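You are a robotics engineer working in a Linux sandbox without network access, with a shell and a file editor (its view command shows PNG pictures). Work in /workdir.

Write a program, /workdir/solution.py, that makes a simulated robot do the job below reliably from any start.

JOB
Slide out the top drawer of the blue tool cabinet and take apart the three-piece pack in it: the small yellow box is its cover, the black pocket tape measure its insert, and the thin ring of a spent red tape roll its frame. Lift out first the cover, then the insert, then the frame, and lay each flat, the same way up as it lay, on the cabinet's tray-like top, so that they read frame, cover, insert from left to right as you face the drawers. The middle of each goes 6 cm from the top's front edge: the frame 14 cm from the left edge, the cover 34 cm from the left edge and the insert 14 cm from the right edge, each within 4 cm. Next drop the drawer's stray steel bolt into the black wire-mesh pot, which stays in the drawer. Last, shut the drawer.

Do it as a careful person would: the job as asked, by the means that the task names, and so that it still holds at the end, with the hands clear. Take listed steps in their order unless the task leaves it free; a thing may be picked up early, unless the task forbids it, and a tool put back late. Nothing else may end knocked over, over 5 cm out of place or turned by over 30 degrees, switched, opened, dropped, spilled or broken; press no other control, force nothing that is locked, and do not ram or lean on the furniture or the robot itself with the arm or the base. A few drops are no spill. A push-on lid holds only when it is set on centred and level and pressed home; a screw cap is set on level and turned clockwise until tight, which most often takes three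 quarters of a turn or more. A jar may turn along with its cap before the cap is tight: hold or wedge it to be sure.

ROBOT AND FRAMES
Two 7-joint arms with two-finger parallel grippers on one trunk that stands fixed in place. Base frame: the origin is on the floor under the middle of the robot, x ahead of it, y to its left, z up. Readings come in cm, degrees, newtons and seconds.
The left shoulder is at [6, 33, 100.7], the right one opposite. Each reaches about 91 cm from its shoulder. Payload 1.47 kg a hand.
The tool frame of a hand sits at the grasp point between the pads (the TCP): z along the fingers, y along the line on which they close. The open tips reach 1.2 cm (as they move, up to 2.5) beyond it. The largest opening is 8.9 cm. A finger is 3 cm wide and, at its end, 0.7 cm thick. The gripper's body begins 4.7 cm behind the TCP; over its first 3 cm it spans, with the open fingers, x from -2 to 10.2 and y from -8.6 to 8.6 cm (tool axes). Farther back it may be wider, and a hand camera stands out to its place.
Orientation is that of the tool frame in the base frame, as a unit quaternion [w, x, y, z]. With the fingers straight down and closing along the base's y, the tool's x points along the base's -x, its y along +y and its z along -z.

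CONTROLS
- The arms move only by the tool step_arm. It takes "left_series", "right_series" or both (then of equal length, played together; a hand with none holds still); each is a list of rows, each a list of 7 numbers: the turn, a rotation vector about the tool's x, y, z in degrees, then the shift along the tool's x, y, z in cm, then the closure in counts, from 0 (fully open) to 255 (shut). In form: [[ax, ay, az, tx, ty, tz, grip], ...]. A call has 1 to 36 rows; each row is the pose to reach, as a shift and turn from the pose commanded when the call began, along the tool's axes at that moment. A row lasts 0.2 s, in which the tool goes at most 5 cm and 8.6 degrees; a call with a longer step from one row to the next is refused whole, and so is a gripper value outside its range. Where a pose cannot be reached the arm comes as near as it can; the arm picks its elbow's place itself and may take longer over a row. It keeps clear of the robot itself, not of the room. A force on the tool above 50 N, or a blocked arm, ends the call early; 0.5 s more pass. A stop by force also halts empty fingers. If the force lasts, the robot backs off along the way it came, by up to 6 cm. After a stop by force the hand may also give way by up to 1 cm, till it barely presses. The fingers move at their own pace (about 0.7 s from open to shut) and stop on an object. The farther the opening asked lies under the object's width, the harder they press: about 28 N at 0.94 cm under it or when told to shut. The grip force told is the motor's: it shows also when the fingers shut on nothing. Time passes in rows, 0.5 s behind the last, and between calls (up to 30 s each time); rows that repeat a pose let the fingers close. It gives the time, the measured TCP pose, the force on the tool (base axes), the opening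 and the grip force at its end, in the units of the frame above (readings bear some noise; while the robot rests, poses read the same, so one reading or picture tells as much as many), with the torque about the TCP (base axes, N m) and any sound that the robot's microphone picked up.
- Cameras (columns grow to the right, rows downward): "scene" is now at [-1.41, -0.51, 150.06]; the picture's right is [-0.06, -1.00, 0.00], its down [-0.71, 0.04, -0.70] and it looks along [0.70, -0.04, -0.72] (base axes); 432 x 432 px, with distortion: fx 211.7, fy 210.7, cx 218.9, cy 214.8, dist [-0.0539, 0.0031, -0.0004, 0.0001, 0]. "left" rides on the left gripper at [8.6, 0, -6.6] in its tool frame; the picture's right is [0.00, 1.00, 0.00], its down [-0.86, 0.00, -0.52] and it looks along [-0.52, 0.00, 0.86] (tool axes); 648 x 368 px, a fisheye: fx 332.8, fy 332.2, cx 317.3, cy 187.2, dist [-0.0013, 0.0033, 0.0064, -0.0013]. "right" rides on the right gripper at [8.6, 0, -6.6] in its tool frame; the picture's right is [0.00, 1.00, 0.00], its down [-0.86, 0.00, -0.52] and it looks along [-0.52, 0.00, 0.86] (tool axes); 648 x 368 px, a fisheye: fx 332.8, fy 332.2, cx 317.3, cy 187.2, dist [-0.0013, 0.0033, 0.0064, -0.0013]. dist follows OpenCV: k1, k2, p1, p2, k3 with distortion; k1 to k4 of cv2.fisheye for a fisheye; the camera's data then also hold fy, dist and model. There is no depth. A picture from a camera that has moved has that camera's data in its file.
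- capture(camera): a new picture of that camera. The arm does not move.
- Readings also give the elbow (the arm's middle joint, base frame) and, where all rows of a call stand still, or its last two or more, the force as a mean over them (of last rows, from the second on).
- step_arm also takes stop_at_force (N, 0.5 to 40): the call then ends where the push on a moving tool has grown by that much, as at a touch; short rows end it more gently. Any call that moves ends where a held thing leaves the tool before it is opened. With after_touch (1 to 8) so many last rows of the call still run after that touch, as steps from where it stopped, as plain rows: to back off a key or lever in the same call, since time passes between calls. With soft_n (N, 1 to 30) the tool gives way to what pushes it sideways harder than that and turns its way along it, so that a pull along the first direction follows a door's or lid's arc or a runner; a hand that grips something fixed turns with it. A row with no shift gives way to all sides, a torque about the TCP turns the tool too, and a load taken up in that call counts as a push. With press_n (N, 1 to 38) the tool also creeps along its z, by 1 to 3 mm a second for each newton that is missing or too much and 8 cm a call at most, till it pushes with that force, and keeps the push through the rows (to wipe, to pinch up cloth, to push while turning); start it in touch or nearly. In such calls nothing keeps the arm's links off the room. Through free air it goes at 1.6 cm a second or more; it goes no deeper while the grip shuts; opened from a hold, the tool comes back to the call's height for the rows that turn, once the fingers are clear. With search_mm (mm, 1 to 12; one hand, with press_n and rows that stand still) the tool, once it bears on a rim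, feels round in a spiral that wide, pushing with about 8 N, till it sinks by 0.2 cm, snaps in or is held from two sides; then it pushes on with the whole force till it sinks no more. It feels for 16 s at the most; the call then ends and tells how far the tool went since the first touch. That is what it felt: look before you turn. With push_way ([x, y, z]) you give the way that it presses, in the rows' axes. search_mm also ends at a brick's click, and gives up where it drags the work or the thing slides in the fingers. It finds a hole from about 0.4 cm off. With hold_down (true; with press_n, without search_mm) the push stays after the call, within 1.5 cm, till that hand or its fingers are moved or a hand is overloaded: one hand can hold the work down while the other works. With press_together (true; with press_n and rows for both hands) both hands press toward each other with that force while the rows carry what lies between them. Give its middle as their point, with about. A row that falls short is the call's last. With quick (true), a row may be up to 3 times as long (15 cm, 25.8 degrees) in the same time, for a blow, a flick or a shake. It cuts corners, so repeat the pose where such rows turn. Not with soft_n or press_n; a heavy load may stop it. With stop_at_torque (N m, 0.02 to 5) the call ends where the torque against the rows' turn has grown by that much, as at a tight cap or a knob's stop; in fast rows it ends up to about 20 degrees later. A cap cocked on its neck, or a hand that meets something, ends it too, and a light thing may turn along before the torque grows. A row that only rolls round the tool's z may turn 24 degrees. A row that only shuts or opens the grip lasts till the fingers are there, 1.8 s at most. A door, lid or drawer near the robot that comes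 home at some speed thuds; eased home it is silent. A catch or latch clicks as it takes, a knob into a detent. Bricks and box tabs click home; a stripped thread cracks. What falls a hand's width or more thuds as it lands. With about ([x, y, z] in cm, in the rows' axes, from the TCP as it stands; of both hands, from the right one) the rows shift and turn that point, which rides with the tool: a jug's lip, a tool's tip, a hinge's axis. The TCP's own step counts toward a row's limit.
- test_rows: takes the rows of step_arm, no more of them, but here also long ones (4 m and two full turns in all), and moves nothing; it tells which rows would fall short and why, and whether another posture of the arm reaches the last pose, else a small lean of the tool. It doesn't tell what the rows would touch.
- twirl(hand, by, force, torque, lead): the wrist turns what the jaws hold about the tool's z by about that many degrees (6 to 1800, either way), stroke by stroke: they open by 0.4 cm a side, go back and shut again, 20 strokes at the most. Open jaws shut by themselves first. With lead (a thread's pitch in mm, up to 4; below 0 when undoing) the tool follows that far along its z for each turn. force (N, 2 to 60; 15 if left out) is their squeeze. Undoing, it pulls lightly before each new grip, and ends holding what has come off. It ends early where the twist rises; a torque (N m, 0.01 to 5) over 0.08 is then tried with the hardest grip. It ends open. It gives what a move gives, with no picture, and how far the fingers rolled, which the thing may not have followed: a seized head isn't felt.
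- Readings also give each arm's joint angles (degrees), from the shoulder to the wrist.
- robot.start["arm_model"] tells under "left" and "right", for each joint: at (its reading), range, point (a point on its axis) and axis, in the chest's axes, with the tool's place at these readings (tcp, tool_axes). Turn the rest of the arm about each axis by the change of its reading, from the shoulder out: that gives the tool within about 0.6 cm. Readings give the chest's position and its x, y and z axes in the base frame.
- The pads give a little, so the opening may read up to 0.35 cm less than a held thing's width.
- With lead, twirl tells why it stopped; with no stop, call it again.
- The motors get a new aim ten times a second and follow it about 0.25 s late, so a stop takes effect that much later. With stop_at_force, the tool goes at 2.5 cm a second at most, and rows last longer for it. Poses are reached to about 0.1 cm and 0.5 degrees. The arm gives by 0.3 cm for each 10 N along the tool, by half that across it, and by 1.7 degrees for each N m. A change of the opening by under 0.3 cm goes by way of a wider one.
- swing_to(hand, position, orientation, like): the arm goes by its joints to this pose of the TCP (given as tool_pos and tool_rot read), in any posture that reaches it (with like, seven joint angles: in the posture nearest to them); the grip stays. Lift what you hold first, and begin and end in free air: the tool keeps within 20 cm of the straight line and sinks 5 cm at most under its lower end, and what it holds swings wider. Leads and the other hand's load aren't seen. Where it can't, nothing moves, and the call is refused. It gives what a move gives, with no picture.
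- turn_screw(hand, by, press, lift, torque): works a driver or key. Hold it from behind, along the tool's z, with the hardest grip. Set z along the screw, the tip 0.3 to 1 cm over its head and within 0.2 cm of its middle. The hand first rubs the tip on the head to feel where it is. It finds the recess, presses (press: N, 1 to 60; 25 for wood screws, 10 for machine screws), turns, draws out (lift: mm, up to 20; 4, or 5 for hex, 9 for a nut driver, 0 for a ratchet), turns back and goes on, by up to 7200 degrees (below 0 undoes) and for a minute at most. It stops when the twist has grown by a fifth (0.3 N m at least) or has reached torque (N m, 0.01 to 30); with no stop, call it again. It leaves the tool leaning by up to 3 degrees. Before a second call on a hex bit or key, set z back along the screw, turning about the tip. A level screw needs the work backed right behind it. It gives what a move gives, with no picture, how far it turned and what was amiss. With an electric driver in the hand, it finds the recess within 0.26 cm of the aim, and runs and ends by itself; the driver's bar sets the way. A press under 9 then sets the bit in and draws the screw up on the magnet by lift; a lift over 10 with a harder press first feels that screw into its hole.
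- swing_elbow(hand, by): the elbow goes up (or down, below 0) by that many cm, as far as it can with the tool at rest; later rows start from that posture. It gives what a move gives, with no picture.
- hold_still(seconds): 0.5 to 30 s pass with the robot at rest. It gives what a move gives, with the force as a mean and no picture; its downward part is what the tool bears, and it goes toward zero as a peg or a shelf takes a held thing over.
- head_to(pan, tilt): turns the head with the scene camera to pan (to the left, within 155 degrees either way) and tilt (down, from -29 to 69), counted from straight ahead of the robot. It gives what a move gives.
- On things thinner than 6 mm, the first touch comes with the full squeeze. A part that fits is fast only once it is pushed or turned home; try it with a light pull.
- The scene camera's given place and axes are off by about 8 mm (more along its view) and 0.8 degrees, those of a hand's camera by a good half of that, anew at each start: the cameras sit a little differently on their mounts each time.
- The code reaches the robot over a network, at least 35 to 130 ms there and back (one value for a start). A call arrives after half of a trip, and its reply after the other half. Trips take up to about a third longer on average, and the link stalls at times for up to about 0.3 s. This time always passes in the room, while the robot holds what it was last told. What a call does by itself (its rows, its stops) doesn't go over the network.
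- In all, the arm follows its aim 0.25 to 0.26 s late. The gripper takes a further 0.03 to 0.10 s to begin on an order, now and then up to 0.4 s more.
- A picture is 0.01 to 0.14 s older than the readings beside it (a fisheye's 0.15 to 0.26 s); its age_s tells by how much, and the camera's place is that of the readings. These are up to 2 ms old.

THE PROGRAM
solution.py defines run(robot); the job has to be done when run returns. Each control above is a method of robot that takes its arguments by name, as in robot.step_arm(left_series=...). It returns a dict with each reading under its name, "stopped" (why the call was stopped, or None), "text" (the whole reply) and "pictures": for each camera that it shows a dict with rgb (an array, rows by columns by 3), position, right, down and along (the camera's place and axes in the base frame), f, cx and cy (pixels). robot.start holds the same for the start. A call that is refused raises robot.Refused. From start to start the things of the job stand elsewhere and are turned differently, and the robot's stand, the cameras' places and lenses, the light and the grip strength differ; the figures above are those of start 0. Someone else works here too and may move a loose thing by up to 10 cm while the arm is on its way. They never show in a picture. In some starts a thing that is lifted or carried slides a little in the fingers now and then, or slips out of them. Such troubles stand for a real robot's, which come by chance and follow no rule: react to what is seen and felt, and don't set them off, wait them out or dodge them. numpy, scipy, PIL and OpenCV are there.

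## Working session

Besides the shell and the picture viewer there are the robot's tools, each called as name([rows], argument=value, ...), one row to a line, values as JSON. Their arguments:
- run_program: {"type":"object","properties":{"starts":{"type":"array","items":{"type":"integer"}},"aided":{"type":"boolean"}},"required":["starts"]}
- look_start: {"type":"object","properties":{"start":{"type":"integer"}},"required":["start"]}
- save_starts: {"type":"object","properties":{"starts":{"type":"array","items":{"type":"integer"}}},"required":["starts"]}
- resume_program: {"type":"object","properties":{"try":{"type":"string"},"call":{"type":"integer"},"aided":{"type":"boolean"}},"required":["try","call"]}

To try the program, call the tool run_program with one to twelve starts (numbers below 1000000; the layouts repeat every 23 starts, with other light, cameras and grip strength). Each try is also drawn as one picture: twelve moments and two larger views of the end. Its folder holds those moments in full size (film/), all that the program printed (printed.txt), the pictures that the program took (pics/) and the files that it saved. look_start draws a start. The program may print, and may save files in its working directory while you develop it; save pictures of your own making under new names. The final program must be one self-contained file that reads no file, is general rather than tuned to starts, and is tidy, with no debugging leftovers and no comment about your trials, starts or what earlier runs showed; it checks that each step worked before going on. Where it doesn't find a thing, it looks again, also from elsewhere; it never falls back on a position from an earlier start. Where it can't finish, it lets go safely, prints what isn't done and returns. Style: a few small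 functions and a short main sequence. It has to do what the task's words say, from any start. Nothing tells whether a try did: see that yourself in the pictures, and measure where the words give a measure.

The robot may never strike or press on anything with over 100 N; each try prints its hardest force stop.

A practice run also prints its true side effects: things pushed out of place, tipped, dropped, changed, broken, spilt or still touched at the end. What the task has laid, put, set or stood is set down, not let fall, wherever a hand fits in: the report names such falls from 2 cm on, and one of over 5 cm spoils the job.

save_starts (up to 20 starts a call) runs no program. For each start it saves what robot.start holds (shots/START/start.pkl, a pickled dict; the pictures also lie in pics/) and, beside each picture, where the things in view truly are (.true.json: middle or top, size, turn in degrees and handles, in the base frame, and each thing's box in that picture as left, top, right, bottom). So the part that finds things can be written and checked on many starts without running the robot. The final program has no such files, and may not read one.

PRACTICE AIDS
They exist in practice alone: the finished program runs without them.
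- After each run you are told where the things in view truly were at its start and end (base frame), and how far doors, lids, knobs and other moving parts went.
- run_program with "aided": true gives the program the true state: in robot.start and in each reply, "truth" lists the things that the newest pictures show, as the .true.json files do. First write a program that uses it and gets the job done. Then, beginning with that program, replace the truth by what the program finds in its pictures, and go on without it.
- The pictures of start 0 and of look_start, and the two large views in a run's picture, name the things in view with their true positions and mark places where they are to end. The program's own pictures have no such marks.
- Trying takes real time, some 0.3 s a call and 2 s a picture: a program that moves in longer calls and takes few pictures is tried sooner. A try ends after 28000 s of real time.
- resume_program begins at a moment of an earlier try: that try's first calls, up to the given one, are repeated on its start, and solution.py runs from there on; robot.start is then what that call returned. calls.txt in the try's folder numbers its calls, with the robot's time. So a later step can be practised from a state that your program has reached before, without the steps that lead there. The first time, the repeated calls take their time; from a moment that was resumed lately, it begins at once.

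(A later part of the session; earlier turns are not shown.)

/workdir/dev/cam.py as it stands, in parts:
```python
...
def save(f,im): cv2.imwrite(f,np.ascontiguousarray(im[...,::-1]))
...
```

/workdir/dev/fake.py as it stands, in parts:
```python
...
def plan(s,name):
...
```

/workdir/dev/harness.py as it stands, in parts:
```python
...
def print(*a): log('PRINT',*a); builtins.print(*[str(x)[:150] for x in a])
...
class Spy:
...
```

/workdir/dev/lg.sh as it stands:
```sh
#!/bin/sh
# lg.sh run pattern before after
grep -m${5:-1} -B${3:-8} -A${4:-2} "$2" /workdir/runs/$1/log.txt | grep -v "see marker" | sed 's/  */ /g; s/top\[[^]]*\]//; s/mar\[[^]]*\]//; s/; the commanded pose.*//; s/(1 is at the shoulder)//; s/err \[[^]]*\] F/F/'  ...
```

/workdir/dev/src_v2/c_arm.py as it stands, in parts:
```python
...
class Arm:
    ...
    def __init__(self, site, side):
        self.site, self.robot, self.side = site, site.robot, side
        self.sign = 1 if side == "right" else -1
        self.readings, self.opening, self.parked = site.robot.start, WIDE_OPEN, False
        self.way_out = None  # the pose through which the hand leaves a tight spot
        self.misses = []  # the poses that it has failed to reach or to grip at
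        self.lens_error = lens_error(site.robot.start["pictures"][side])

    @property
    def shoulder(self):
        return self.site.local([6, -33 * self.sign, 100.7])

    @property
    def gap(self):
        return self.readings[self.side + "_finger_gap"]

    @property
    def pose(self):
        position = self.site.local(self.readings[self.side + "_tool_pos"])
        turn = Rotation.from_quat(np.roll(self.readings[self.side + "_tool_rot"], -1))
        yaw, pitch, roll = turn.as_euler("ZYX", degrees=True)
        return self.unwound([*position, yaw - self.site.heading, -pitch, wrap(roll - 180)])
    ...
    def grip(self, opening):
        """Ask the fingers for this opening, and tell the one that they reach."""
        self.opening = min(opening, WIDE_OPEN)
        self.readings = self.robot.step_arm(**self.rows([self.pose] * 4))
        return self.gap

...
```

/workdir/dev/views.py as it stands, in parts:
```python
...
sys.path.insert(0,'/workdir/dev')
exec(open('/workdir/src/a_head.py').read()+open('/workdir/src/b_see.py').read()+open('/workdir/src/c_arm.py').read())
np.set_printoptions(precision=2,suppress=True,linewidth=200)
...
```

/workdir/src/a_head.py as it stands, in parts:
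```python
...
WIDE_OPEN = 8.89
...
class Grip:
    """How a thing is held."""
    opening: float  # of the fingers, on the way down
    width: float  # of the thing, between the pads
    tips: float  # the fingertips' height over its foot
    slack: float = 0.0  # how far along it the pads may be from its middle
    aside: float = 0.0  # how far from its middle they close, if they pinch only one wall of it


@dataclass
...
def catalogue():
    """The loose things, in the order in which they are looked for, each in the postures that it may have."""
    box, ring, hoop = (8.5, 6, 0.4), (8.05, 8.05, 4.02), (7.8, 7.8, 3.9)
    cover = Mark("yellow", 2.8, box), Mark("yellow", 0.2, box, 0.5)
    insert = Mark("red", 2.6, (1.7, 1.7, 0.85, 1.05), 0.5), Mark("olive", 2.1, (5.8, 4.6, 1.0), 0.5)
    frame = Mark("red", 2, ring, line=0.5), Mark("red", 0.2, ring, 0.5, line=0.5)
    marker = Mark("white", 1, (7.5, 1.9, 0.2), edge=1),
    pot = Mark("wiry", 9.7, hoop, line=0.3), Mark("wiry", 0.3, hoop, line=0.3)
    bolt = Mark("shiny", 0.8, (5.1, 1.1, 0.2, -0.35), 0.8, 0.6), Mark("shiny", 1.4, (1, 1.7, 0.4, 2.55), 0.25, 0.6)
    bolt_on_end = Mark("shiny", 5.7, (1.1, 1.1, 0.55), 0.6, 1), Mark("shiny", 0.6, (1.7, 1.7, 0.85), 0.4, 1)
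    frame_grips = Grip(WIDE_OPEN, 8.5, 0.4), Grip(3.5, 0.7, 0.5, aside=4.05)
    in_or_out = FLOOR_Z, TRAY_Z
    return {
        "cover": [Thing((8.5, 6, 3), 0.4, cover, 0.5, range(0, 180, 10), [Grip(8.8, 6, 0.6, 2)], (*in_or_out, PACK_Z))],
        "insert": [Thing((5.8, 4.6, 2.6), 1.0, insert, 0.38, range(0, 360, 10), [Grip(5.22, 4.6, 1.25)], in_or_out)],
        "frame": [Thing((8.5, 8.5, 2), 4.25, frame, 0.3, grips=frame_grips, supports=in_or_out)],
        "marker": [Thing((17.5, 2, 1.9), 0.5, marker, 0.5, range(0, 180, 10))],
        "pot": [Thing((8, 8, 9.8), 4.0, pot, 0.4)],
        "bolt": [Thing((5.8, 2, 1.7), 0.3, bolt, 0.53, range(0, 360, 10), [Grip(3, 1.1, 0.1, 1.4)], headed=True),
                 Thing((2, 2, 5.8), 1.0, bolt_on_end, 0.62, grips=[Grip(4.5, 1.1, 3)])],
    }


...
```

```bash
cd /workdir; cat src/e_job.py; cat dev/mk.sh dev/inject_ring.py
```

```text
# ---------------------------------------------------------------- finding

def survey(arm):
    """Take a picture, note where and how the things in it lie, and return their names."""
    view, seen = arm.view(), set()
    for name, thing in arm.site.things.items():
        for posture in catalogue()[name]:
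            place = locate(view, posture, arm.site.levels(posture))
            if place is not None:
                thing.adopt(posture, place)
                seen.add(name)
                break
        if thing.place is not None:
            view.hide(thing.corners(0.4))
    return seen


def close_views(thing):
    """Poses that look down at where the thing was last seen, from in front of the top."""
    if thing.place is None:
        return []
    x, y, z = thing.place[:3]
    if z == TRAY_Z:
        return [[min(x - 16, -8), y, SAFE_Z + 6, 0, 45, 0]]
    return [[min(x, -6) - 4 - back, y, SAFE_Z + 2, 0, 28 + 2 * back + 2.3 * max(x, 0), 0] for back in (0, 5)]


def wide_views(arm, thing):
    """Poses that between them show the whole drawer and, if the thing may lie there, the front of the top."""
    front, side = arm.site.panel_x, -arm.sign
    drawer = [[front + 13, 0, 112, 0, 28, 0], [front + 4, 12 * side, 112, 0, 28, 0], [-14, 18 * side, 108, 0, 30, 0],
              [front + 10, -10 * side, 108, -30 * side, 35, 0], [-20, 8 * side, SAFE_Z, 0, 55, 0]]
    return drawer + [[-10, y * side, SAFE_Z + 6, 0, 45, 0] for y in (-20, 0, 20) if TRAY_Z in thing.supports]


def tour(arm, poses):
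    """Go to each of the poses that is in reach, pausing at each."""
    for pose in map(arm.unwound, poses):
        if arm.within_reach(pose) and arm.can_follow([raised(arm.pose), pose]):
            arm.travel(pose)
            yield


def look_for(arm, name):
    """Look from one pose after another, and tell whether the thing is seen."""
    thing = arm.site.things[name]
    poses, thing.place = close_views(thing)[:1] + wide_views(arm, thing), None
    if any(name in survey(arm) for _ in tour(arm, poses)):
        return True
    arm.rise()
    arm.swing(np.array(TOP_VIEW))  # this also frees an arm that is too cramped to reach the other poses
    return name in survey(arm)


def find(arm, name):
    if not look_for(arm, name):
        raise Setback(f"the {name} is not to be seen")


def seen_near(arm, thing, place, within):
    """Look for one thing close to where it should be, and note it if it is there."""
    found = locate(arm.view(), thing, [(around(place, within), place[2])])
    if found is not None:
        thing.place = found
    return found is not None


def find_cabinet(site):
    """Find the top roughly with the head's camera, then closely with a hand's."""
    robot, top = site.robot, cabinet_top()
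    site.origin, site.heading = np.zeros(3), 0.0
    stand_clear(site)
    for pan in (None, 0, -45, 45):
        if pan is not None:
            robot.head_to(pan=pan, tilt=40)
        view = View(robot.capture(camera="scene")["pictures"]["scene"], site.origin, site.heading)
        rough = locate(view, top, [(((20, 130), (-100, 100)), TRAY_Z)], 0.75)
        if rough is not None:
            break
    else:
        raise Setback("the cabinet is not to be seen")
    site.centre_on(rough)
    area = around((TOP_DEPTH / 2, 0), 10)
    fine = locate(site.arm_for(*DRAWER_SPOT).view(), replace(top, yaws=range(-8, 9)), [(area, TRAY_Z)], 0.3)
    if fine is None:
        raise Setback("the cabinet's top is not where it seemed to be")
    site.centre_on(fine)


# ---------------------------------------------------------------- the drawer

def pull_handle(site):
    """Take the handle with the hand level, and draw the drawer out far enough to reach behind its front."""
    arm = site.arm_for(*DRAWER_SPOT)
    travel = max(20, -arm.shoulder[0] - 40)
    handle = np.array([-HANDLE_DEPTH - site.pulled_out, arm.shoulder[1] + 38 * arm.sign, HANDLE_Z,
                       90 * arm.sign, 0, -90 * arm.sign])
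    arm.swing(handle + [-10, 0, 13, 0, 0, 0], like=[12, 10, 0, 130, -115, 72, 52])
    arm.opening = 5.8
    arm.move(handle - [6, 0, 0, 0, 0, 0], pace=1.5)
    try:
        if arm.move(handle, pace=0.5, stop_at_force=8) or not 1.5 < arm.grip(0) < 3.2:
            raise Setback("the hand missed the handle")
        try:
            arm.shift(x=site.pulled_out - travel, pace=1, soft_n=6)
        finally:
            site.pulled_out = -HANDLE_DEPTH - arm.pose[0]
    finally:
        arm.grip(5.8)
        arm.shift(x=-4, pace=1.5)
        arm.shift(z=18)


def draw_out(site):
    """Hook the shut fingers behind the drawer's front, and draw it to its stop or to just short of the shoulder."""
    arm = site.arm_for(*DRAWER_SPOT)
    travel = min(DRAWER_TRAVEL + 1.5, -arm.shoulder[0] - HANDLE_DEPTH - 7.7)
    hook = np.array([site.panel_x + 3, arm.shoulder[1] + 34 * arm.sign, PANEL_Z + 1.3, 0, 0, 0])
    arm.swing(raised(hook, 12))
    arm.opening = 0
    arm.move(raised(hook, 3), pace=1.5)
    if arm.move(hook, pace=0.5, stop_at_force=6):
        raise Setback("the fingers met something behind the drawer's front")
    arm.move([PANEL_THICKNESS + 1.5 - travel, *hook[1:]], pace=0.6, stop_at_force=12)
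    site.pulled_out = PANEL_THICKNESS + 1.5 - arm.pose[0]
    arm.shift(x=1, z=0.5)
    if site.pulled_out < min(travel, DRAWER_TRAVEL) - 2:
        raise Setback("the drawer sticks")


def shut_drawer(site):
    """Push the handle with the shut fingers until the drawer is home."""
    arm = site.arm_for(*DRAWER_SPOT)
    y, z, ahead = arm.shoulder[1] + 36 * arm.sign, HANDLE_Z + 1.6, np.array([1, 0, 0, 0, 0, 0])
    start = np.array([-site.pulled_out - HANDLE_DEPTH - 3.5, y, z, 0, 0, 0])
    home = np.array([-HANDLE_DEPTH - 2.4, y, z, 0, 25, 0])
    arm.opening = 0
    arm.travel(raised(start, 4))
    if arm.move(start, pace=0.5, stop_at_force=6):
        raise Setback("the fingers met something in front of the drawer")
    if not arm.move(home - 2 * ahead, pace=1.2, stop_at_force=20):
        arm.move(home + 1.5 * ahead, pace=0.2, stop_at_force=10)
    site.pulled_out = max(0, home[0] - arm.pose[0])
    arm.shift(x=-3, pace=1)
    if site.pulled_out > 1:
        raise Setback("the drawer does not shut")


# ---------------------------------------------------------------- the pieces and the bolt

def feel_down(arm, plan, aside):
    """Go gently to the grasp pose, so far to one side, and tell whether the fingers got there."""
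    hover, grasp = (pose + [*(aside * attitude(pose)[:, 1]), 0, 0, 0] for pose in plan.path[1:3])

    def arrives():
        arm.move(grasp, pace=0.25, stop_at_force=4)
        return np.linalg.norm(arm.pose[:3] - grasp[:3]) < 0.45

    arm.opening = plan.grip.opening
    if arm.move(grasp + (hover - grasp) * 0.35, pace=0.5, stop_at_force=4):
        raise Setback("the hand met something on its way down")
    if arrives():
        return True
    arm.grip((plan.grip.opening + plan.grip.width) / 2)
    return arrives()


def check_grip(arm, name, plan):
    if arm.gap < plan.grip.width - 0.5:
        raise Setback(f"the hand does not hold the {name}")


def close_on(arm, name, plan):
    """Go down from over a thing and shut the fingers on it."""
    if not any(feel_down(arm, plan, aside) for aside in (0, 0.2, -0.2, 0.4, -0.4)):
        raise Setback(f"the fingers do not get down beside the {name}")
    if name == "bolt" and plan.path[2][5]:  # with the hand rolled, the upper finger would pass over it
        arm.grip(plan.grip.width + 0.8)
        arm.shift(z=-1, pace=0.1, stop_at_force=3)
    arm.grip(0)
    check_grip(arm, name, plan)


def close_in(arm, name, plans):
    """Bring the hand over a thing, check its place from there, and plan anew for that place."""
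    site, thing = arm.site, arm.site.things[name]
    ignored = (name, "frame") if name == "insert" else (name,)
    arm.travel(choose(arm, plans(arm, name), site.obstacles(*ignored)).path[1])
    if not seen_near(arm, thing, thing.place, 2):
        expected = thing.place
        find(arm, name)
        if np.linalg.norm(thing.place[:3] - expected[:3]) > 1.5:
            raise Setback(f"the {name} has been moved")
    return choose(arm, plans(arm, name), site.obstacles(*ignored))


def shift_clear(arm, name, pinched):
    """Bring a pinched thing to just over an open spot on the drawer's floor."""
    grasp, *way, _, _ = choose(arm, shift_plans(arm.site, name, pinched), arm.site.obstacles(name)).path
    arm.way_out = None
    for pose in way:
        if arm.move(pose, pace=0.6, stop_at_force=8):
            break
    arm.site.things[name].place[:2] += (arm.pose - grasp)[:2]


def take(arm, name, plans):
    """Grip a thing and lift it. Returns the plan that was followed."""
    plan = close_in(arm, name, plans)
    above, hover, grasp = plan.path[:3]
    if np.abs(arm.pose - hover).max() > 8:
        arm.travel(above)
    arm.opening = plan.grip.opening
    arm.move(hover, pace=1.5)
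    arm.way_out = hover
    with arm.attempt(grasp):
        close_on(arm, name, plan)
    if not plan.firm:
        shift_clear(arm, name, plan)
        raise Setback(f"the {name} had to be shifted into the open first")
    arm.rise()
    return plan


def is_laid(site, name):
    piece = site.things[name]
    return (piece.place[2] == TRAY_Z and np.hypot(*(piece.place[:2] - [FROM_FRONT, GOAL_Y[name]])) < 3
            and piece.corners()[:, 0].min() > RIM_WIDTH - 0.2)


def lay_out(site, name):
    """Unless a piece lies at its spot on the top, move it there, set it down by touch and look at it."""
    piece, spot = site.things[name], [FROM_FRONT, GOAL_Y[name], TRAY_Z]
    arm = site.arm_for(*spot[:2])
    find(arm, name)
    if is_laid(site, name):
        return
    plan = take(arm, name, piece_plans)
    above, release = plan.path[-2:]
    arm.move(above)
    check_grip(arm, name, plan)
    arm.move(raised(release, -1), pace=0.25, stop_at_force=3)
    arm.grip(max(arm.gap + 2, plan.grip.opening))
    arm.move(raised(release, 9), pace=1)
    arm.grip(WIDE_OPEN)
    if not (seen_near(arm, piece, spot, 5) and is_laid(site, name)):
        raise Setback(f"the {name} does not lie at its spot")


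def check_pieces(site):
    """Look over the top, and see to any piece that does not seem to lie at its spot."""
    arm = site.arm_for(*DRAWER_SPOT)
    seen = [name for _ in tour(arm, [TOP_VIEW]) for name in survey(arm)]
    for name in GOAL_Y:
        if not (name in seen and is_laid(site, name)):
            lay_out(site, name)


def bolt_in_pot(arm):
    pot = arm.site.things["pot"]
    find(arm, "pot")
    return any(seen_near(arm, glint(), pot.place, 2.4) for _ in tour(arm, close_views(pot)))


def carry_bolt(arm):
    """Take the bolt, look at the pot once more, and let go just over it."""
    bolt = arm.site.things["bolt"]
    grasp = take(arm, "bolt", pinch_plans).path[-1]
    bolt.place[3] += wrap(grasp[3] - bolt.place[3], 180)  # the pads have set it square
    load, head = (bolt.corners() - grasp[:3]) @ attitude(grasp), spin(bolt.place[3])[:, 0] @ attitude(grasp)
    find(arm, "pot")
    plan = choose(arm, drop_plans(arm, load, head), arm.site.obstacles("bolt"), load)
    above, drop = plan.path
    arm.travel(above)
    arm.move(drop, pace=0.5, stop_at_force=4)
    check_grip(arm, "bolt", plan)
    arm.grip(plan.grip.opening)
    arm.rise()
    arm.opening, bolt.place = WIDE_OPEN, None


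def drop_bolt(site):
    """Bring the bolt from the drawer's floor into the pot, and see that it is there."""
    arm = site.arm_for(*DRAWER_SPOT)
    find(arm, "pot")
    if look_for(arm, "bolt"):
        carry_bolt(arm)
    if not bolt_in_pot(arm):
        raise Setback("the bolt is not in the pot")


# ---------------------------------------------------------------- the job

def stand_clear(site):
    for arm in site.arms:
        arm.park()


def recover(site):
    """Get the hands free and up, setting down by touch what one still holds."""
    for arm in site.arms:
        if arm.opening == 0 and arm.gap > 0.3:
            if arm.way_out is None:
                arm.move([*arm.pose[:2], FLOOR_Z, *arm.pose[3:]], pace=0.4, stop_at_force=3)
            arm.grip(arm.gap + 1.5)
        arm.rise()
        arm.opening = WIDE_OPEN


def persist(site, step, *details):
    """Try a step until it works, twenty times at most, and tell whether it did."""
    for _ in range(20):
        try:
            try:
                step(site, *details)
            finally:
                recover(site)
            return True
        except (Setback, site.robot.Refused) as trouble:
            print("Setback:", trouble)
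    return False


def run(robot):
    site = Site(robot)
    steps = [("find the cabinet", find_cabinet), ("pull the handle", pull_handle), ("draw the drawer out", draw_out),
             *((f"lay out the {name}", lay_out, name) for name in ("cover", "insert", "frame")),
             ("drop the bolt into the pot", drop_bolt), ("check the pieces", check_pieces),
             ("shut the drawer", shut_drawer), ("check the pieces once more", check_pieces),
             ("take the hands clear", stand_clear)]
    while steps and persist(site, *steps[0][1:]):
        steps.pop(0)
    print("Not done: " + "; ".join(step[0] for step in steps) if steps else "The job is done.")
#!/bin/sh
cd /workdir/src; cat a_head.py b_see.py c_arm.py d_plan.py e_job.py > ../solution.py
[ "$1" = final ] || cat ../dev/harness.py >> ../solution.py
python -m py_compile ../solution.py

# ---- practice only: let go of each thing once, somewhere on its way, to exercise the recovery
_I={'done':set(),'rows':None}
_close_on=close_on
def close_on(arm,name,plan):
    _close_on(arm,name,plan)
    if 'rng' not in _I: _I['rng']=np.random.default_rng(int(abs(arm.robot.start['right_tool_pos'][0])*1000)+SEED)
    _I['rows']=None
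    if plan.firm and name=='frame' and len(_I['done'])<3:
        _I['done'].add(len(_I['done'])); _I.update(rows=int(_I['rng'].integers(15,27)),gap=arm.gap,side=arm.side)
_get=Spy.__getattr__
def _getattr(s,n):
    f=_get(s,n)
    if n!='step_arm': return f
    def g(**k):
        key=_I.get('side','')+'_series'
        if _I['rows'] is None or key not in k: return f(**k)
        rows=k[key]
        if rows[0][6]<250: _I['rows']=None; return f(**k)
        if len(rows)<=_I['rows']: _I['rows']-=len(rows); return f(**k)
        i=_I['rows']; _I['rows']=None; c=max(0,round(255*(1-(_I['gap']+.5)/WIDE_OPEN)))
        k[key]=rows[:i]+[r[:6]+[c] for r in (rows[i:]+rows[-1:]*3)[:3]]; f(**k)
        f(**{key:[[0]*6+[c]]*2}); r=f(**{key:[[0]*6+[255]]*5})
        return dict(r,stopped='the held thing left the tool (let go on purpose)')
    return g
Spy.__getattr__=_getattr
```

```bash
cd /workdir; sed -n 72,82p runs/036_start0/calls.txt | cut -c1-160; cat > solution.py <<'EOF'
import numpy as np
def run(robot):
    for want in (8.5,8.2,7.9,7.6,7.3,7.0,6.5,0):
        c=round(255*(1-want/8.89))
        r=robot.step_arm(left_series=[[0]*6+[c]]*4)
        print(want,r['left_finger_gap'],r['left_gripper_force'],r['left_ft_force'],r['stopped'])
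        if want in (8.5,7.6,0): robot.capture(camera='left')
    r=robot.step_arm(left_series=[[0,0,0,0,0,-k,255] for k in (1,2,3,4,5,5,5)])
    print(r['text'])
    robot.capture(camera='left')
    r=robot.step_arm(left_series=[[0,0,0,0,0,k,255] for k in (1,2,3,4,4.5,4.7,4.7)])
    r=robot.step_arm(left_series=[[0]*6+[0]]*4)
    r=robot.step_arm(left_series=[[0,0,0,0,0,-k,0] for k in (1,2,3,4,5,5,5)])
    robot.capture(camera='left')
EOF
```

```text
72 157.2 s capture
73 157.6 s test_rows
74 159.0 s step_arm
75 162.6 s step_arm
76 166.0 s step_arm
77 167.6 s step_arm
78 169.6 s step_arm
79 172.4 s step_arm
80 174.8 s step_arm
81 174.8 s test_rows
82 176.6 s step_arm
```

resume_program(try="036_start0", call=76)

```text
start 0: the program ran to its end; ended at 185 s after 17 calls; force stops 0; side effects: none; picture: runs/037_start0/film.png
truly, at the start (base frame, cm): top tool cabinet drawer middle [81.2, 5.0, 85.2], slid to 0.0 (shut 0.0, open 37.5); tool cabinet top top [91.8, 5.0, 96.0], turned -90.0 degrees
truly, at the end (base frame, cm): top tool cabinet drawer middle [43.7, 5.0, 85.2], slid to 37.5 (shut 0.0, open 37.5); washer box middle [75.9, 5.2, 97.5], turned -180.0 degrees; tool cabinet top top [91.8, 5.0, 96.0], turned -90.0 degrees; pocket tape measure middle [74.6, -14.8, 97.3], turned 180.0 degrees; spent tape roll middle [45.4, 5.3, 82.9], turned -179.0 degrees; bolt middle [45.9, -16.3, 82.8], turned 156.0 degrees; pen pot middle [60.7, -17.7, 86.8], turned 79.0 degrees; marker pen middle [45.4, 25.0, 82.8], turned 180.0 degrees; second tool cabinet drawer middle [81.2, 5.0, 72.6], slid to 0.0 (shut 0.0, open 37.5)
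truly, parts that move: top tool cabinet drawer slides from 0 (shut) to 375 (open) mm: 0 at the start, 0 to 375 on the way, 375 at the end; second tool cabinet drawer slides from 0 (shut) to 375 (open) mm: 0 at the start, 0 to 0 on the way, 0 at the end; third tool cabinet drawer slides from 0 (shut) to 375 (open) mm: 0 at the start, 0 to 0 on the way, 0 at the end
8.5 8.79 0.2 [0.3, 0.0, 0.9] None
8.2 8.28 2.1 [0.4, 0.7, -0.3] stopped in row 4 (left hand): the held thing left the tool; the commanded pose is now the measured one
7.9 8.07 5.1 [-0.2, 0.8, 1.3] None
7.6 7.89 7.1 [0.7, 0.1, 3.0] None
7.3 7.75 11.4 [0.3, -0.5, 2.2] None
7.0 7.61 15.1 [0.0, -1.1, 2.7] None
6.5 7.36 25.6 [-0.6, -1.5, 4.3] None
0 7.36 25.4 [-0.3, 0.6, 4.2] None
time_s: 179.7
left_tool_pos: [44.23, 5.32, 88.89]
left_tool_rot: [0.002, 0.992, -0.002, 0.128]
left_ft_force: [0.0, -0.9, 0.9]
left_mean force: [0.14, -0.13, -0.29]
left_wrist_torque: [0.0, -0.02, 0.0]
left_finger_gap: 7.36
left_gripper_force: 25.1
left_joint angles: [25.1, -0.4, 13.4, 135.0, -15.6, 34.7, 50.3]
left_elbow: [9.92, 29.93, 129.91]
right_tool_pos: [27.98, -44.01, 128.03]
right_tool_rot: [0.002, 0.985, 0.001, 0.173]
right_ft_force: [-1.3, 0.9, 0.7]
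right_mean force: [0.07, 0.05, -0.25]
right_wrist_torque: [0.01, 0.02, -0.01]
right_finger_gap: 8.89
right_gripper_force: 0.1
right_joint angles: [-46.7, -42.9, 2.3, 103.6, 15.8, 104.1, -39.0]
right_elbow: [-4.7, -21.19, 125.96]
left joints allow a turn about the tool's z of: [220.0, -120.0]
chest position: [0.0, -0.01, 100.7]
chest axes: [[1.0, 0.0, 0.0], [0.0, 1.0, 0.0], [0.0, 0.0, 1.0]]
head pan, tilt: [-3.3, 45.7]
```

```bash
cd /workdir; ls runs/037_start0/pics | tail -14; python - <<'EOF'
from PIL import Image
import glob
fs=sorted(glob.glob('runs/037_start0/pics/*_left.png'))[-5:]
ims=[Image.open(f) for f in fs]
W,H=ims[0].size
s=Image.new('RGB',(2*W,3*H))
for i,im in enumerate(ims): s.paste(im,((i%2)*W,(i//2)*H))
s.save('dev/pics/v.png')
EOF
```

```text
101_left.json
101_left.png
106_left.json
106_left.png
111_left.json
111_left.png
113_left.json
113_left.png
118_left.json
118_left.png
```

View /workdir/dev/pics/v.png

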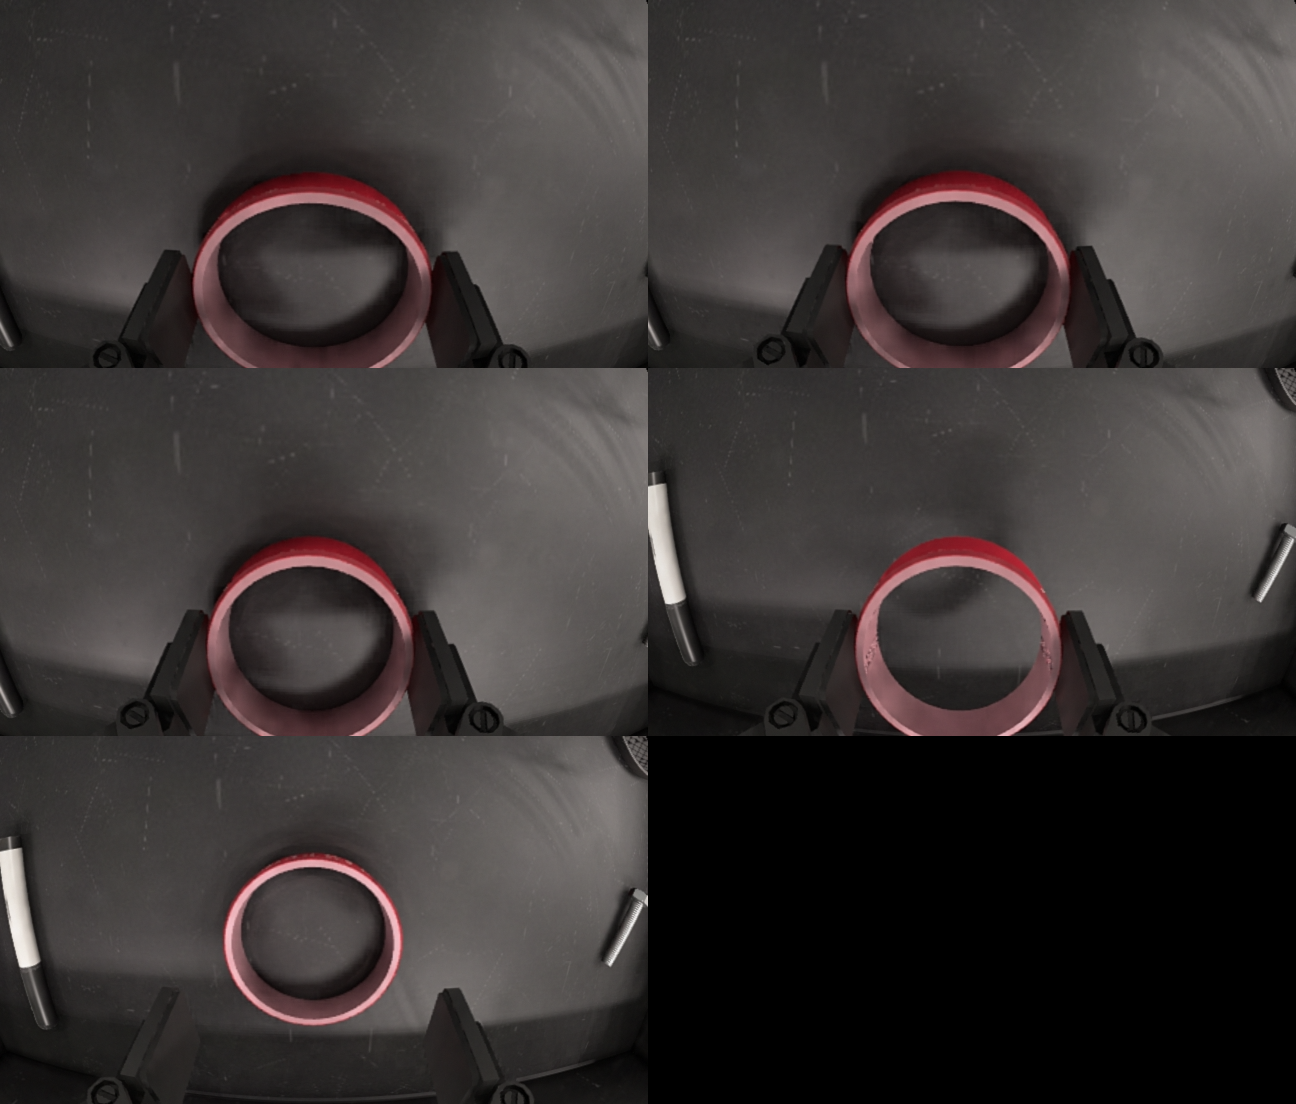

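```bash
cd /workdir; for s in 0 5 6 9; do echo == $s; grep -c "as much as was asked" runs/036_start$s/log.txt; grep "PRINT" runs/036_start$s/log.txt | sort | uniq -c | cut -c1-200; done; W=220 dev/lg.sh 036_start9 "force.*5[0-9]\|above 50\|overload" 8 6 1; echo; W=220 dev/lg.sh 036_start0 "gap 0.02" 10 3 1
```

```text
== 0
0
      1 PRINT Not done: lay out the frame; drop the bolt into the pot; check the pieces; shut the drawer; check the pieces once more; take the hands clear
     19 PRINT Setback: the hand does not hold the frame
      1 PRINT Setback: the left hand did not get through: stopped in row 4 (left hand): the held thing left the tool; the commanded pose is now the measured one
== 5
0
      1 PRINT Not done: lay out the frame; drop the bolt into the pot; check the pieces; shut the drawer; check the pieces once more; take the hands clear
     20 PRINT Setback: the hand does not hold the frame
== 6
0
      1 PRINT Not done: lay out the frame; drop the bolt into the pot; check the pieces; shut the drawer; check the pieces once more; take the hands clear
     19 PRINT Setback: the hand does not hold the frame
      1 PRINT Setback: the left hand did not get through: stopped in row 4 (left hand): the held thing left the tool; the commanded pose is now the measured one
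== 9
0
      1 PRINT Not done: lay out the frame; drop the bolt into the pot; check the pieces; shut the drawer; check the pieces once more; take the hands clear
     20 PRINT Setback: the hand does not hold the frame
162 t307.8 move left [-22.8 0.7 103.5 60. 5. 0. ] F [-0.6, 0.4, 0.1] gap 8.73 J [ 1 -14 31 118 2 74 91] 
163 t310.6 move left [-22.8 0.7 91.8 60. 5. 0. ] F [-0.9, -0.6, 0.0] gap 8.73 J [ 1 -8 33 132 -1 54 94] 
164 VIEW 17 D 37.84 D37.5 cov[7.0,-0.0,96.0,-179.7,0.0]  ins[5.9,-20.0,96.0,-179.7,0.0] fra[-23.0,0.5,81.9,177.3,0.0] bol[-25.8,-7.0,81.9,-157.7,0.0] pot[-4.9,-6.3,81.9,98.3,0.0] 
 see frame [-23.04 0.75 81.9 0. ] 0.65 err [-0.05 0.22 0. 0. ]
 plan cost 11.0 room 1.56 open 8.9 [ 7.02 20. 97.89 0. 5. 0. ] 1.2 s
168 t313.4 move left [-23. 0.8 91.8 60. 5. 0. ] F [-0.1, -0.1, 0.6] gap 8.73 J [ 1 -8 34 132 -1 54 95] 
169 t317.0 move left [-23. 0.8 86.6 60. 5. 0. ] F [0.5, -0.1, -0.8] gap 8.73 J [ 1 -2 34 137 -6 45 99] 4 
170 t320.6 move left [-23. 0.8 83.8 60. 5. 0. ] F [-0.4, -0.1, -0.1] gap 8.73 J [ 1 2 34 138 -10 41 102] 4 
171 t321.9 grip left 0.0 err F [-0.7, 0.0, 0.6] gap 0.62 J [ 1 2 34 137 -8 42 101] stopped in row 1 (left hand): the force on the tool passed its limit at 50 N (the readings are from after the stop)
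172 t323.5 grip left 2.1 err F [-0.5, 0.1, 0.2] gap 2.1 J [ 1 2 34 137 -8 42 101] 
173 t326.2 move left [-23. 0.8 91.8 60. 5. 0. ] F [-0.1, -0.8, 0.7] gap 2.1 J [ 2 -8 33 132 -1 54 95] 
174 t328.6 move left [-23. 0.8 103.5 60. 5. 0.2] F [0.4, 0.5, 0.1] gap 2.1 J [ 2 -14 30 118 2 74 91] 
PRINT Setback: the hand does not hold the frame
176 t333.2 move left [-27. 0.7 105.5 0. 28. 0. ] F [-0.6, -0.3, 0.2] gap 8.86 J [ 19 -38 22 143 -5 51 42] 
177 VIEW 18 D 37.84 D37.2 cov[7.0,-0.0,96.0,-179.7,0.0]  ins[5.9,-20.0,96.0,-179.7,0.0] fra[-26.2,2.6,81.9,-157.7,0.0] bol[-25.6,-7.0,81.9,-157.7,0.0] pot[-4.6,-6.3,81.9,98.3,0.0] 

 see bolt [-22.88 -21.75 81.9 334.2 ] 0.73 err [-0.03 -0.06 0. -2.08]
 plan cost 18.0 room 1.55 open 8.9 [ 7.04 20. 98.1 -0. 15. 0. ] 0.9 s
120 t237.4 move left [-23. -0.1 103.5 -30. 15. 0. ] F [-0.1, -0.5, -0.1] gap 8.82 J [ 30 -10 6 121 0 54 5] 
121 t240.2 move left [-23. -0.1 92. -30. 15. 0. ] F [-0.3, 0.7, 0.1] gap 8.82 J [ 29 -3 6 133 -2 35 6] 
122 VIEW 15 D 37.93 D37.5 cov[7.1,-0.0,96.0,-179.7,0.0]  ins[5.9,-20.0,96.0,-179.7,0.0] fra[-23.2,-0.2,81.9,-179.7,0.0] bol[-22.8,-21.7,81.9,156.3,0.0] pot[-8.0,-23.0,81.9,79.3,0.0] 
 see frame [-23.08 -0.2 81.9 0. ] 0.78 err [ 0.17 -0.01 0. 0. ]
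 plan cost 18.0 room 1.55 open 8.9 [ 7.04 20. 98.1 -0. 15. 0. ] 0.7 s
125 t242.7 move left [-23. -0.2 92. -30. 15. 0. ] F [0.4, -0.9, -0.4] gap 8.82 J [ 29 -3 6 133 -2 35 7] 
126 t246.3 move left [-23. -0.2 86.8 -30. 15. 0. ] F [0.7, 0.3, 0.3] gap 8.82 J [ 29 3 6 137 -4 25 8] 4 
127 t249.7 move left [-23. -0.2 84. -30. 15. 0. ] F [0.1, -0.6, -0.5] gap 8.82 J [ 29 7 6 138 -6 21 10] 4 
128 t251.9 grip left 0.0 err F [-2.9, 0.4, 8.7] gap 0.02 J [ 29 6 6 137 -5 22 9] 
129 t253.1 move left [-23. -0.2 92. -30. 15. 0. ] F [0.3, 0.0, -0.2] gap 0.02 J [ 28 6 6 138 -5 22 9] stopped in row 4 (left hand): the held thing left the tool
PRINT Setback: the left hand did not get through: stopped in row 4 (left hand): the held thing left the tool
131 t256.4 move left [-23.1 -0. 103.5 -30. 14.9 0.2] F [0.0, 0.0, 0.0] gap 0.02 J [ 28 -10 7 121 0 54 5] 
```

```bash
cd /workdir; W=200 dev/lg.sh 036_start0 "gap 0.02" 0 9 1; echo; W=200 dev/lg.sh 036_start6 "err F.*gap 0.0 " 8 9 1; grep -n "grip left 0.0" runs/036_start6/log.txt | sed 's/  */ /g' | cut -c1-150 | head -8
```

```text
128 t251.9 grip left 0.0 err F [-2.9, 0.4, 8.7] gap 0.02 J [ 29 6 6 137 -5 22 9] 
129 t253.1 move left [-23. -0.2 92. -30. 15. 0. ] F [0.3, 0.0, -0.2] gap 0.02 J [ 28 6 6 138 -5 22 9] stopped in row 4 (left hand): the held thing left the tool
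PRINT Setback: the left hand did not get through: stopped in row 4 (left hand): the held thing left the tool
131 t256.4 move left [-23.1 -0. 103.5 -30. 14.9 0.2] F [0.0, 0.0, 0.0] gap 0.02 J [ 28 -10 7 121 0 54 5] 
132 t259.4 move left [-27.1 -0.2 105.5 -0. 28. 0. ] F [-0.2, -0.2, 0.3] gap 0.02 J [ 22 -22 20 131 -14 50 50] 
133 VIEW 16 D 37.93 D37.3 cov[7.1,-0.0,96.0,-179.7,0.0]  ins[5.9,-20.0,96.0,-179.7,0.0] fra[-26.6,5.2,81.9,178.3,0.0] bol[-22.6,-21.7,81.9,156.3,0.0] pot[-7.8,-23.0,81.9,79.3,0.0] 
 see insert None 0.24 err 
 see frame [-26.28 5.2 81.9 0. ] 0.62 err [0.3 0.01 0. 0. ]
 see pot None 0.32 err 

38:35 t87.1 grip left 0.0 err F [-1.0, -0.1, -0.6] gap 5.99 J [ 15 15 27 125 -86 34 114] 
93:79 t176.5 grip left 0.0 err F [-1.6, -0.5, 3.9] gap 7.52 J [ 18 18 21 123 -49 28 78] 
112:96 t205.3 grip left 0.0 err F [-1.6, 0.1, 5.3] gap 7.48 J [ 20 16 15 127 -43 18 58] 
136:117 t243.8 grip left 0.0 err F [-1.8, 4.9, 10.9] gap 0.0 J [ 21 19 22 119 -49 38 93] 
155:131 t271.0 grip left 0.0 err F [-0.1, 0.6, 3.5] gap 7.34 J [ 27 30 18 104 -46 36 76] 
175:148 t299.4 grip left 0.0 err F [-1.5, -0.2, 4.1] gap 7.46 J [ 22 29 19 108 -44 27 59] 
195:165 t327.8 grip left 0.0 err F [-0.8, -0.1, 4.8] gap 7.49 J [ 28 33 20 99 -47 45 90] 
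215:182 t357.7 grip left 0.0 err F [0.1, 0.0, 3.0] gap 7.5 J [ 31 36 19 92 -45 55 102] 
```

```bash
cd /workdir; python - <<'EOF'
import re
def sub(path,a,b):
    s=open(path).read(); assert s.count(a)==1,(path,a,s.count(a)); open(path,'w').write(s.replace(a,b))
sub('src/a_head.py','''    aside: float = 0.0  # how far from its middle they close, if they pinch only one wall of it
''','''    aside: float = 0.0  # how far from its middle they close, if they pinch only one wall of it
    closed: float = 0.0  # the opening asked for to hold it: wider is gentler
''')
sub('src/a_head.py','Grip(WIDE_OPEN, 8.5, 0.4), Grip','Grip(WIDE_OPEN, 8.2, 0.3, closed=7.8), Grip')
sub('src/c_arm.py','''    @property
    def pose(self):''','''    @property
    def is_holding(self):
        return self.gap > 0.3 and self.readings[self.side + "_gripper_force"] > 2

    @property
    def pose(self):''')
sub('src/e_job.py','    if arm.gap < plan.grip.width - 0.5:','    if not arm.is_holding or arm.gap < plan.grip.width - 0.5:')
sub('src/e_job.py','''    arm.grip(0)
    check_grip''','''    arm.grip(plan.grip.closed)
    check_grip''')
sub('src/e_job.py','if arm.opening == 0 and arm.gap > 0.3:','if arm.is_holding:')
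EOF
cat dev/harness.py; cat > dev/inject_ring.py <<'EOF'

# ---- practice only: let go of the ring, somewhere on its way, to exercise the recovery
_I={'done':set(),'rows':None}
_close_on=close_on
def close_on(arm,name,plan):
    _close_on(arm,name,plan)
    if 'rng' not in _I: _I['rng']=np.random.default_rng(int(abs(arm.robot.start['right_tool_pos'][0])*1000)+SEED)
    _I['rows']=None
    if plan.firm and name=='frame' and len(_I['done'])<3:
        _I['done'].add(len(_I['done'])); _I.update(rows=int(_I['rng'].integers(15,27)),gap=arm.gap,side=arm.side,c=round(255*(1-plan.grip.closed/WIDE_OPEN)))
_get=Spy.__getattr__
def _getattr(s,n):
    f=_get(s,n)
    if n!='step_arm': return f
    def g(**k):
        key=_I.get('side','')+'_series'
        if _I['rows'] is None or key not in k: return f(**k)
        rows=k[key]
        if rows[0][6]!=_I['c']: _I['rows']=None; return f(**k)
        if len(rows)<=_I['rows']: _I['rows']-=len(rows); return f(**k)
        i=_I['rows']; _I['rows']=None; c=max(0,round(255*(1-(_I['gap']+(.5 if _I['gap']<5 else .8))/WIDE_OPEN)))
        k[key]=rows[:i]+[r[:6]+[c] for r in (rows[i:]+rows[-1:]*3)[:3]]; f(**k)
        f(**{key:[[0]*6+[c]]*2}); r=f(**{key:[[0]*6+[_I['c']]]*5})
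        return dict(r,stopped='the held thing left the tool (let go on purpose)')
    return g
Spy.__getattr__=_getattr
EOF
dev/mk.sh; echo SEED=1 >> solution.py; cat dev/inject_ring.py >> solution.py
```

```text
# ===== dev harness
import pickle, time, builtins
np.set_printoptions(precision=2, suppress=True, linewidth=220)
_log=open('log.txt','w'); _G={'n':0,'calls':0}
def log(*a): builtins.print(*a,file=_log,flush=True)
def print(*a): log('PRINT',*a); builtins.print(*[str(x)[:150] for x in a])
_N={'cover':'washer box','frame':'spent tape roll','insert':'tape measure','marker':'marker pen','pot':'pen pot','bolt':'bolt'}
def _truth(site,r):
    out={}
    for t in r.get('truth') or []:
        for n,k in _N.items():
            if k in t['name'] and 'foot_top_z' in t: out[n]=np.array([*site.local(t['centre'])[:2],t['foot_top_z'][0],wrap(t['yaw']-site.heading),t['tilt']])
        if 'now' in t and t['name'].startswith('top'): out['D']=t['now']
        if t['name'].endswith('top'): out['top']=np.array([*(site.local(t['top'])-spin(t['yaw']+90-site.heading)@[23,0,0])[:2],t['yaw']+90-site.heading])
    return out
class Spy:
    def __init__(s,r): s._r=r; s.start=r.start; s.Refused=r.Refused
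    def __getattr__(s,n):
        f=getattr(s._r,n)
        def g(**k):
            _G['calls']+=1
            try: r=f(**k)
            except s.Refused as e: log('REFUSED',n,e); raise
            if n=='capture': _G['cap']=r
            elif n=='test_rows':
                if 'fall short' in r['text']: log('  short',r['text'][:200].replace('\n',' '))
            else:
                _G['t']=r.get('time_s')
                for k2 in r:
                    if 'sound' in k2 or 'heard' in k2:
                        if r[k2]: log('  SOUND',k2,r[k2])
            return r
        return g
def _wrap(name):
    f=getattr(Arm,name)
    def g(s,*a,**k):
        try: return f(s,*a,**k)
        finally:
            L=s.readings; h=s.side
            extra=(s.pose-np.array(a[0],float)) if name!='grip' else ''
            log(f"{_G['calls']} t{_G.get('t')} {name} {h}",np.array(a[0],float).round(1),'err',extra,'F',L[h+'_ft_force'],'gap',s.gap,'J',np.round(L[h+'_joint angles']).astype(int),k.get('stop_at_force',''),(L['stopped'] or '').replace('the force on the tool changed by as much as was asked; the commanded pose now lies on the row\'s line, as far along as the tool got','TOUCH')[:250])
    setattr(Arm,name,g)
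for _n in('move','grip','swing'): _wrap(_n)
_view=Arm.view
def _v(s):
    v=_view(s); tr=_truth(s.site,_G['cap']); _G['n']+=1; _G['tr']=tr
    pickle.dump(dict(pic=v.lens,origin=s.site.origin,heading=s.site.heading,err=s.lens_error,pose=s.pose,gap=s.gap,D=s.site.pulled_out,truth=tr,known={n:t.place for n,t in s.site.things.items()}),open(f"v{_G['n']:02d}.pkl",'wb'))
    log(_G['calls'],'VIEW',_G['n'],'D',round(s.site.pulled_out,2),' '.join(f'{k[:3]}{np.round(x,1).tolist()}'.replace(' ','') for k,x in tr.items()))
    return v
Arm.view=_v
_locate=locate
_best_fit=best_fit
def best_fit(view,thing,area,z,yaws,step):
    r=_best_fit(view,thing,area,z,yaws,step)
    if step<view.step: view.score=max(view.score,r[0])
    return r
def locate(view,thing,levels,step=.15):
    view.score,view.step=0,step
    p=_locate(view,thing,levels,step)
    n=[k for k,t in _G['site'].things.items() if t is thing or any(p.marks==thing.marks for p in catalogue()[k])] or ['top']; tr=_G.get('tr',{}).get(n[0])
    e=''
    if p is not None and tr is not None and n[0]!='top': e=p-tr[:4]; e[3]=wrap(e[3],180) if len(thing.yaws)>1 else 0
    if p is not None or view.score: log('   see',n[0],p,round(float(view.score),2),'err',e)
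    return p
_choose=choose
def choose(arm,plans,obstacles,load=()):
    t=time.process_time(); p=_choose(arm,plans,obstacles,load)
    log('   plan cost',round(p.cost,1),'room',round(clearance(np.array([*fill(hand_parts(p.grip.opening)),*load]),p.path,obstacles),2),'open',round(p.grip.opening,1),p.path[-1],round(time.process_time()-t,1),'s'); return p
_Site=Site
def Site(robot):
    _G['site']=s=_Site(robot); return s
_run=run
def run(robot): _run(Spy(robot))
```

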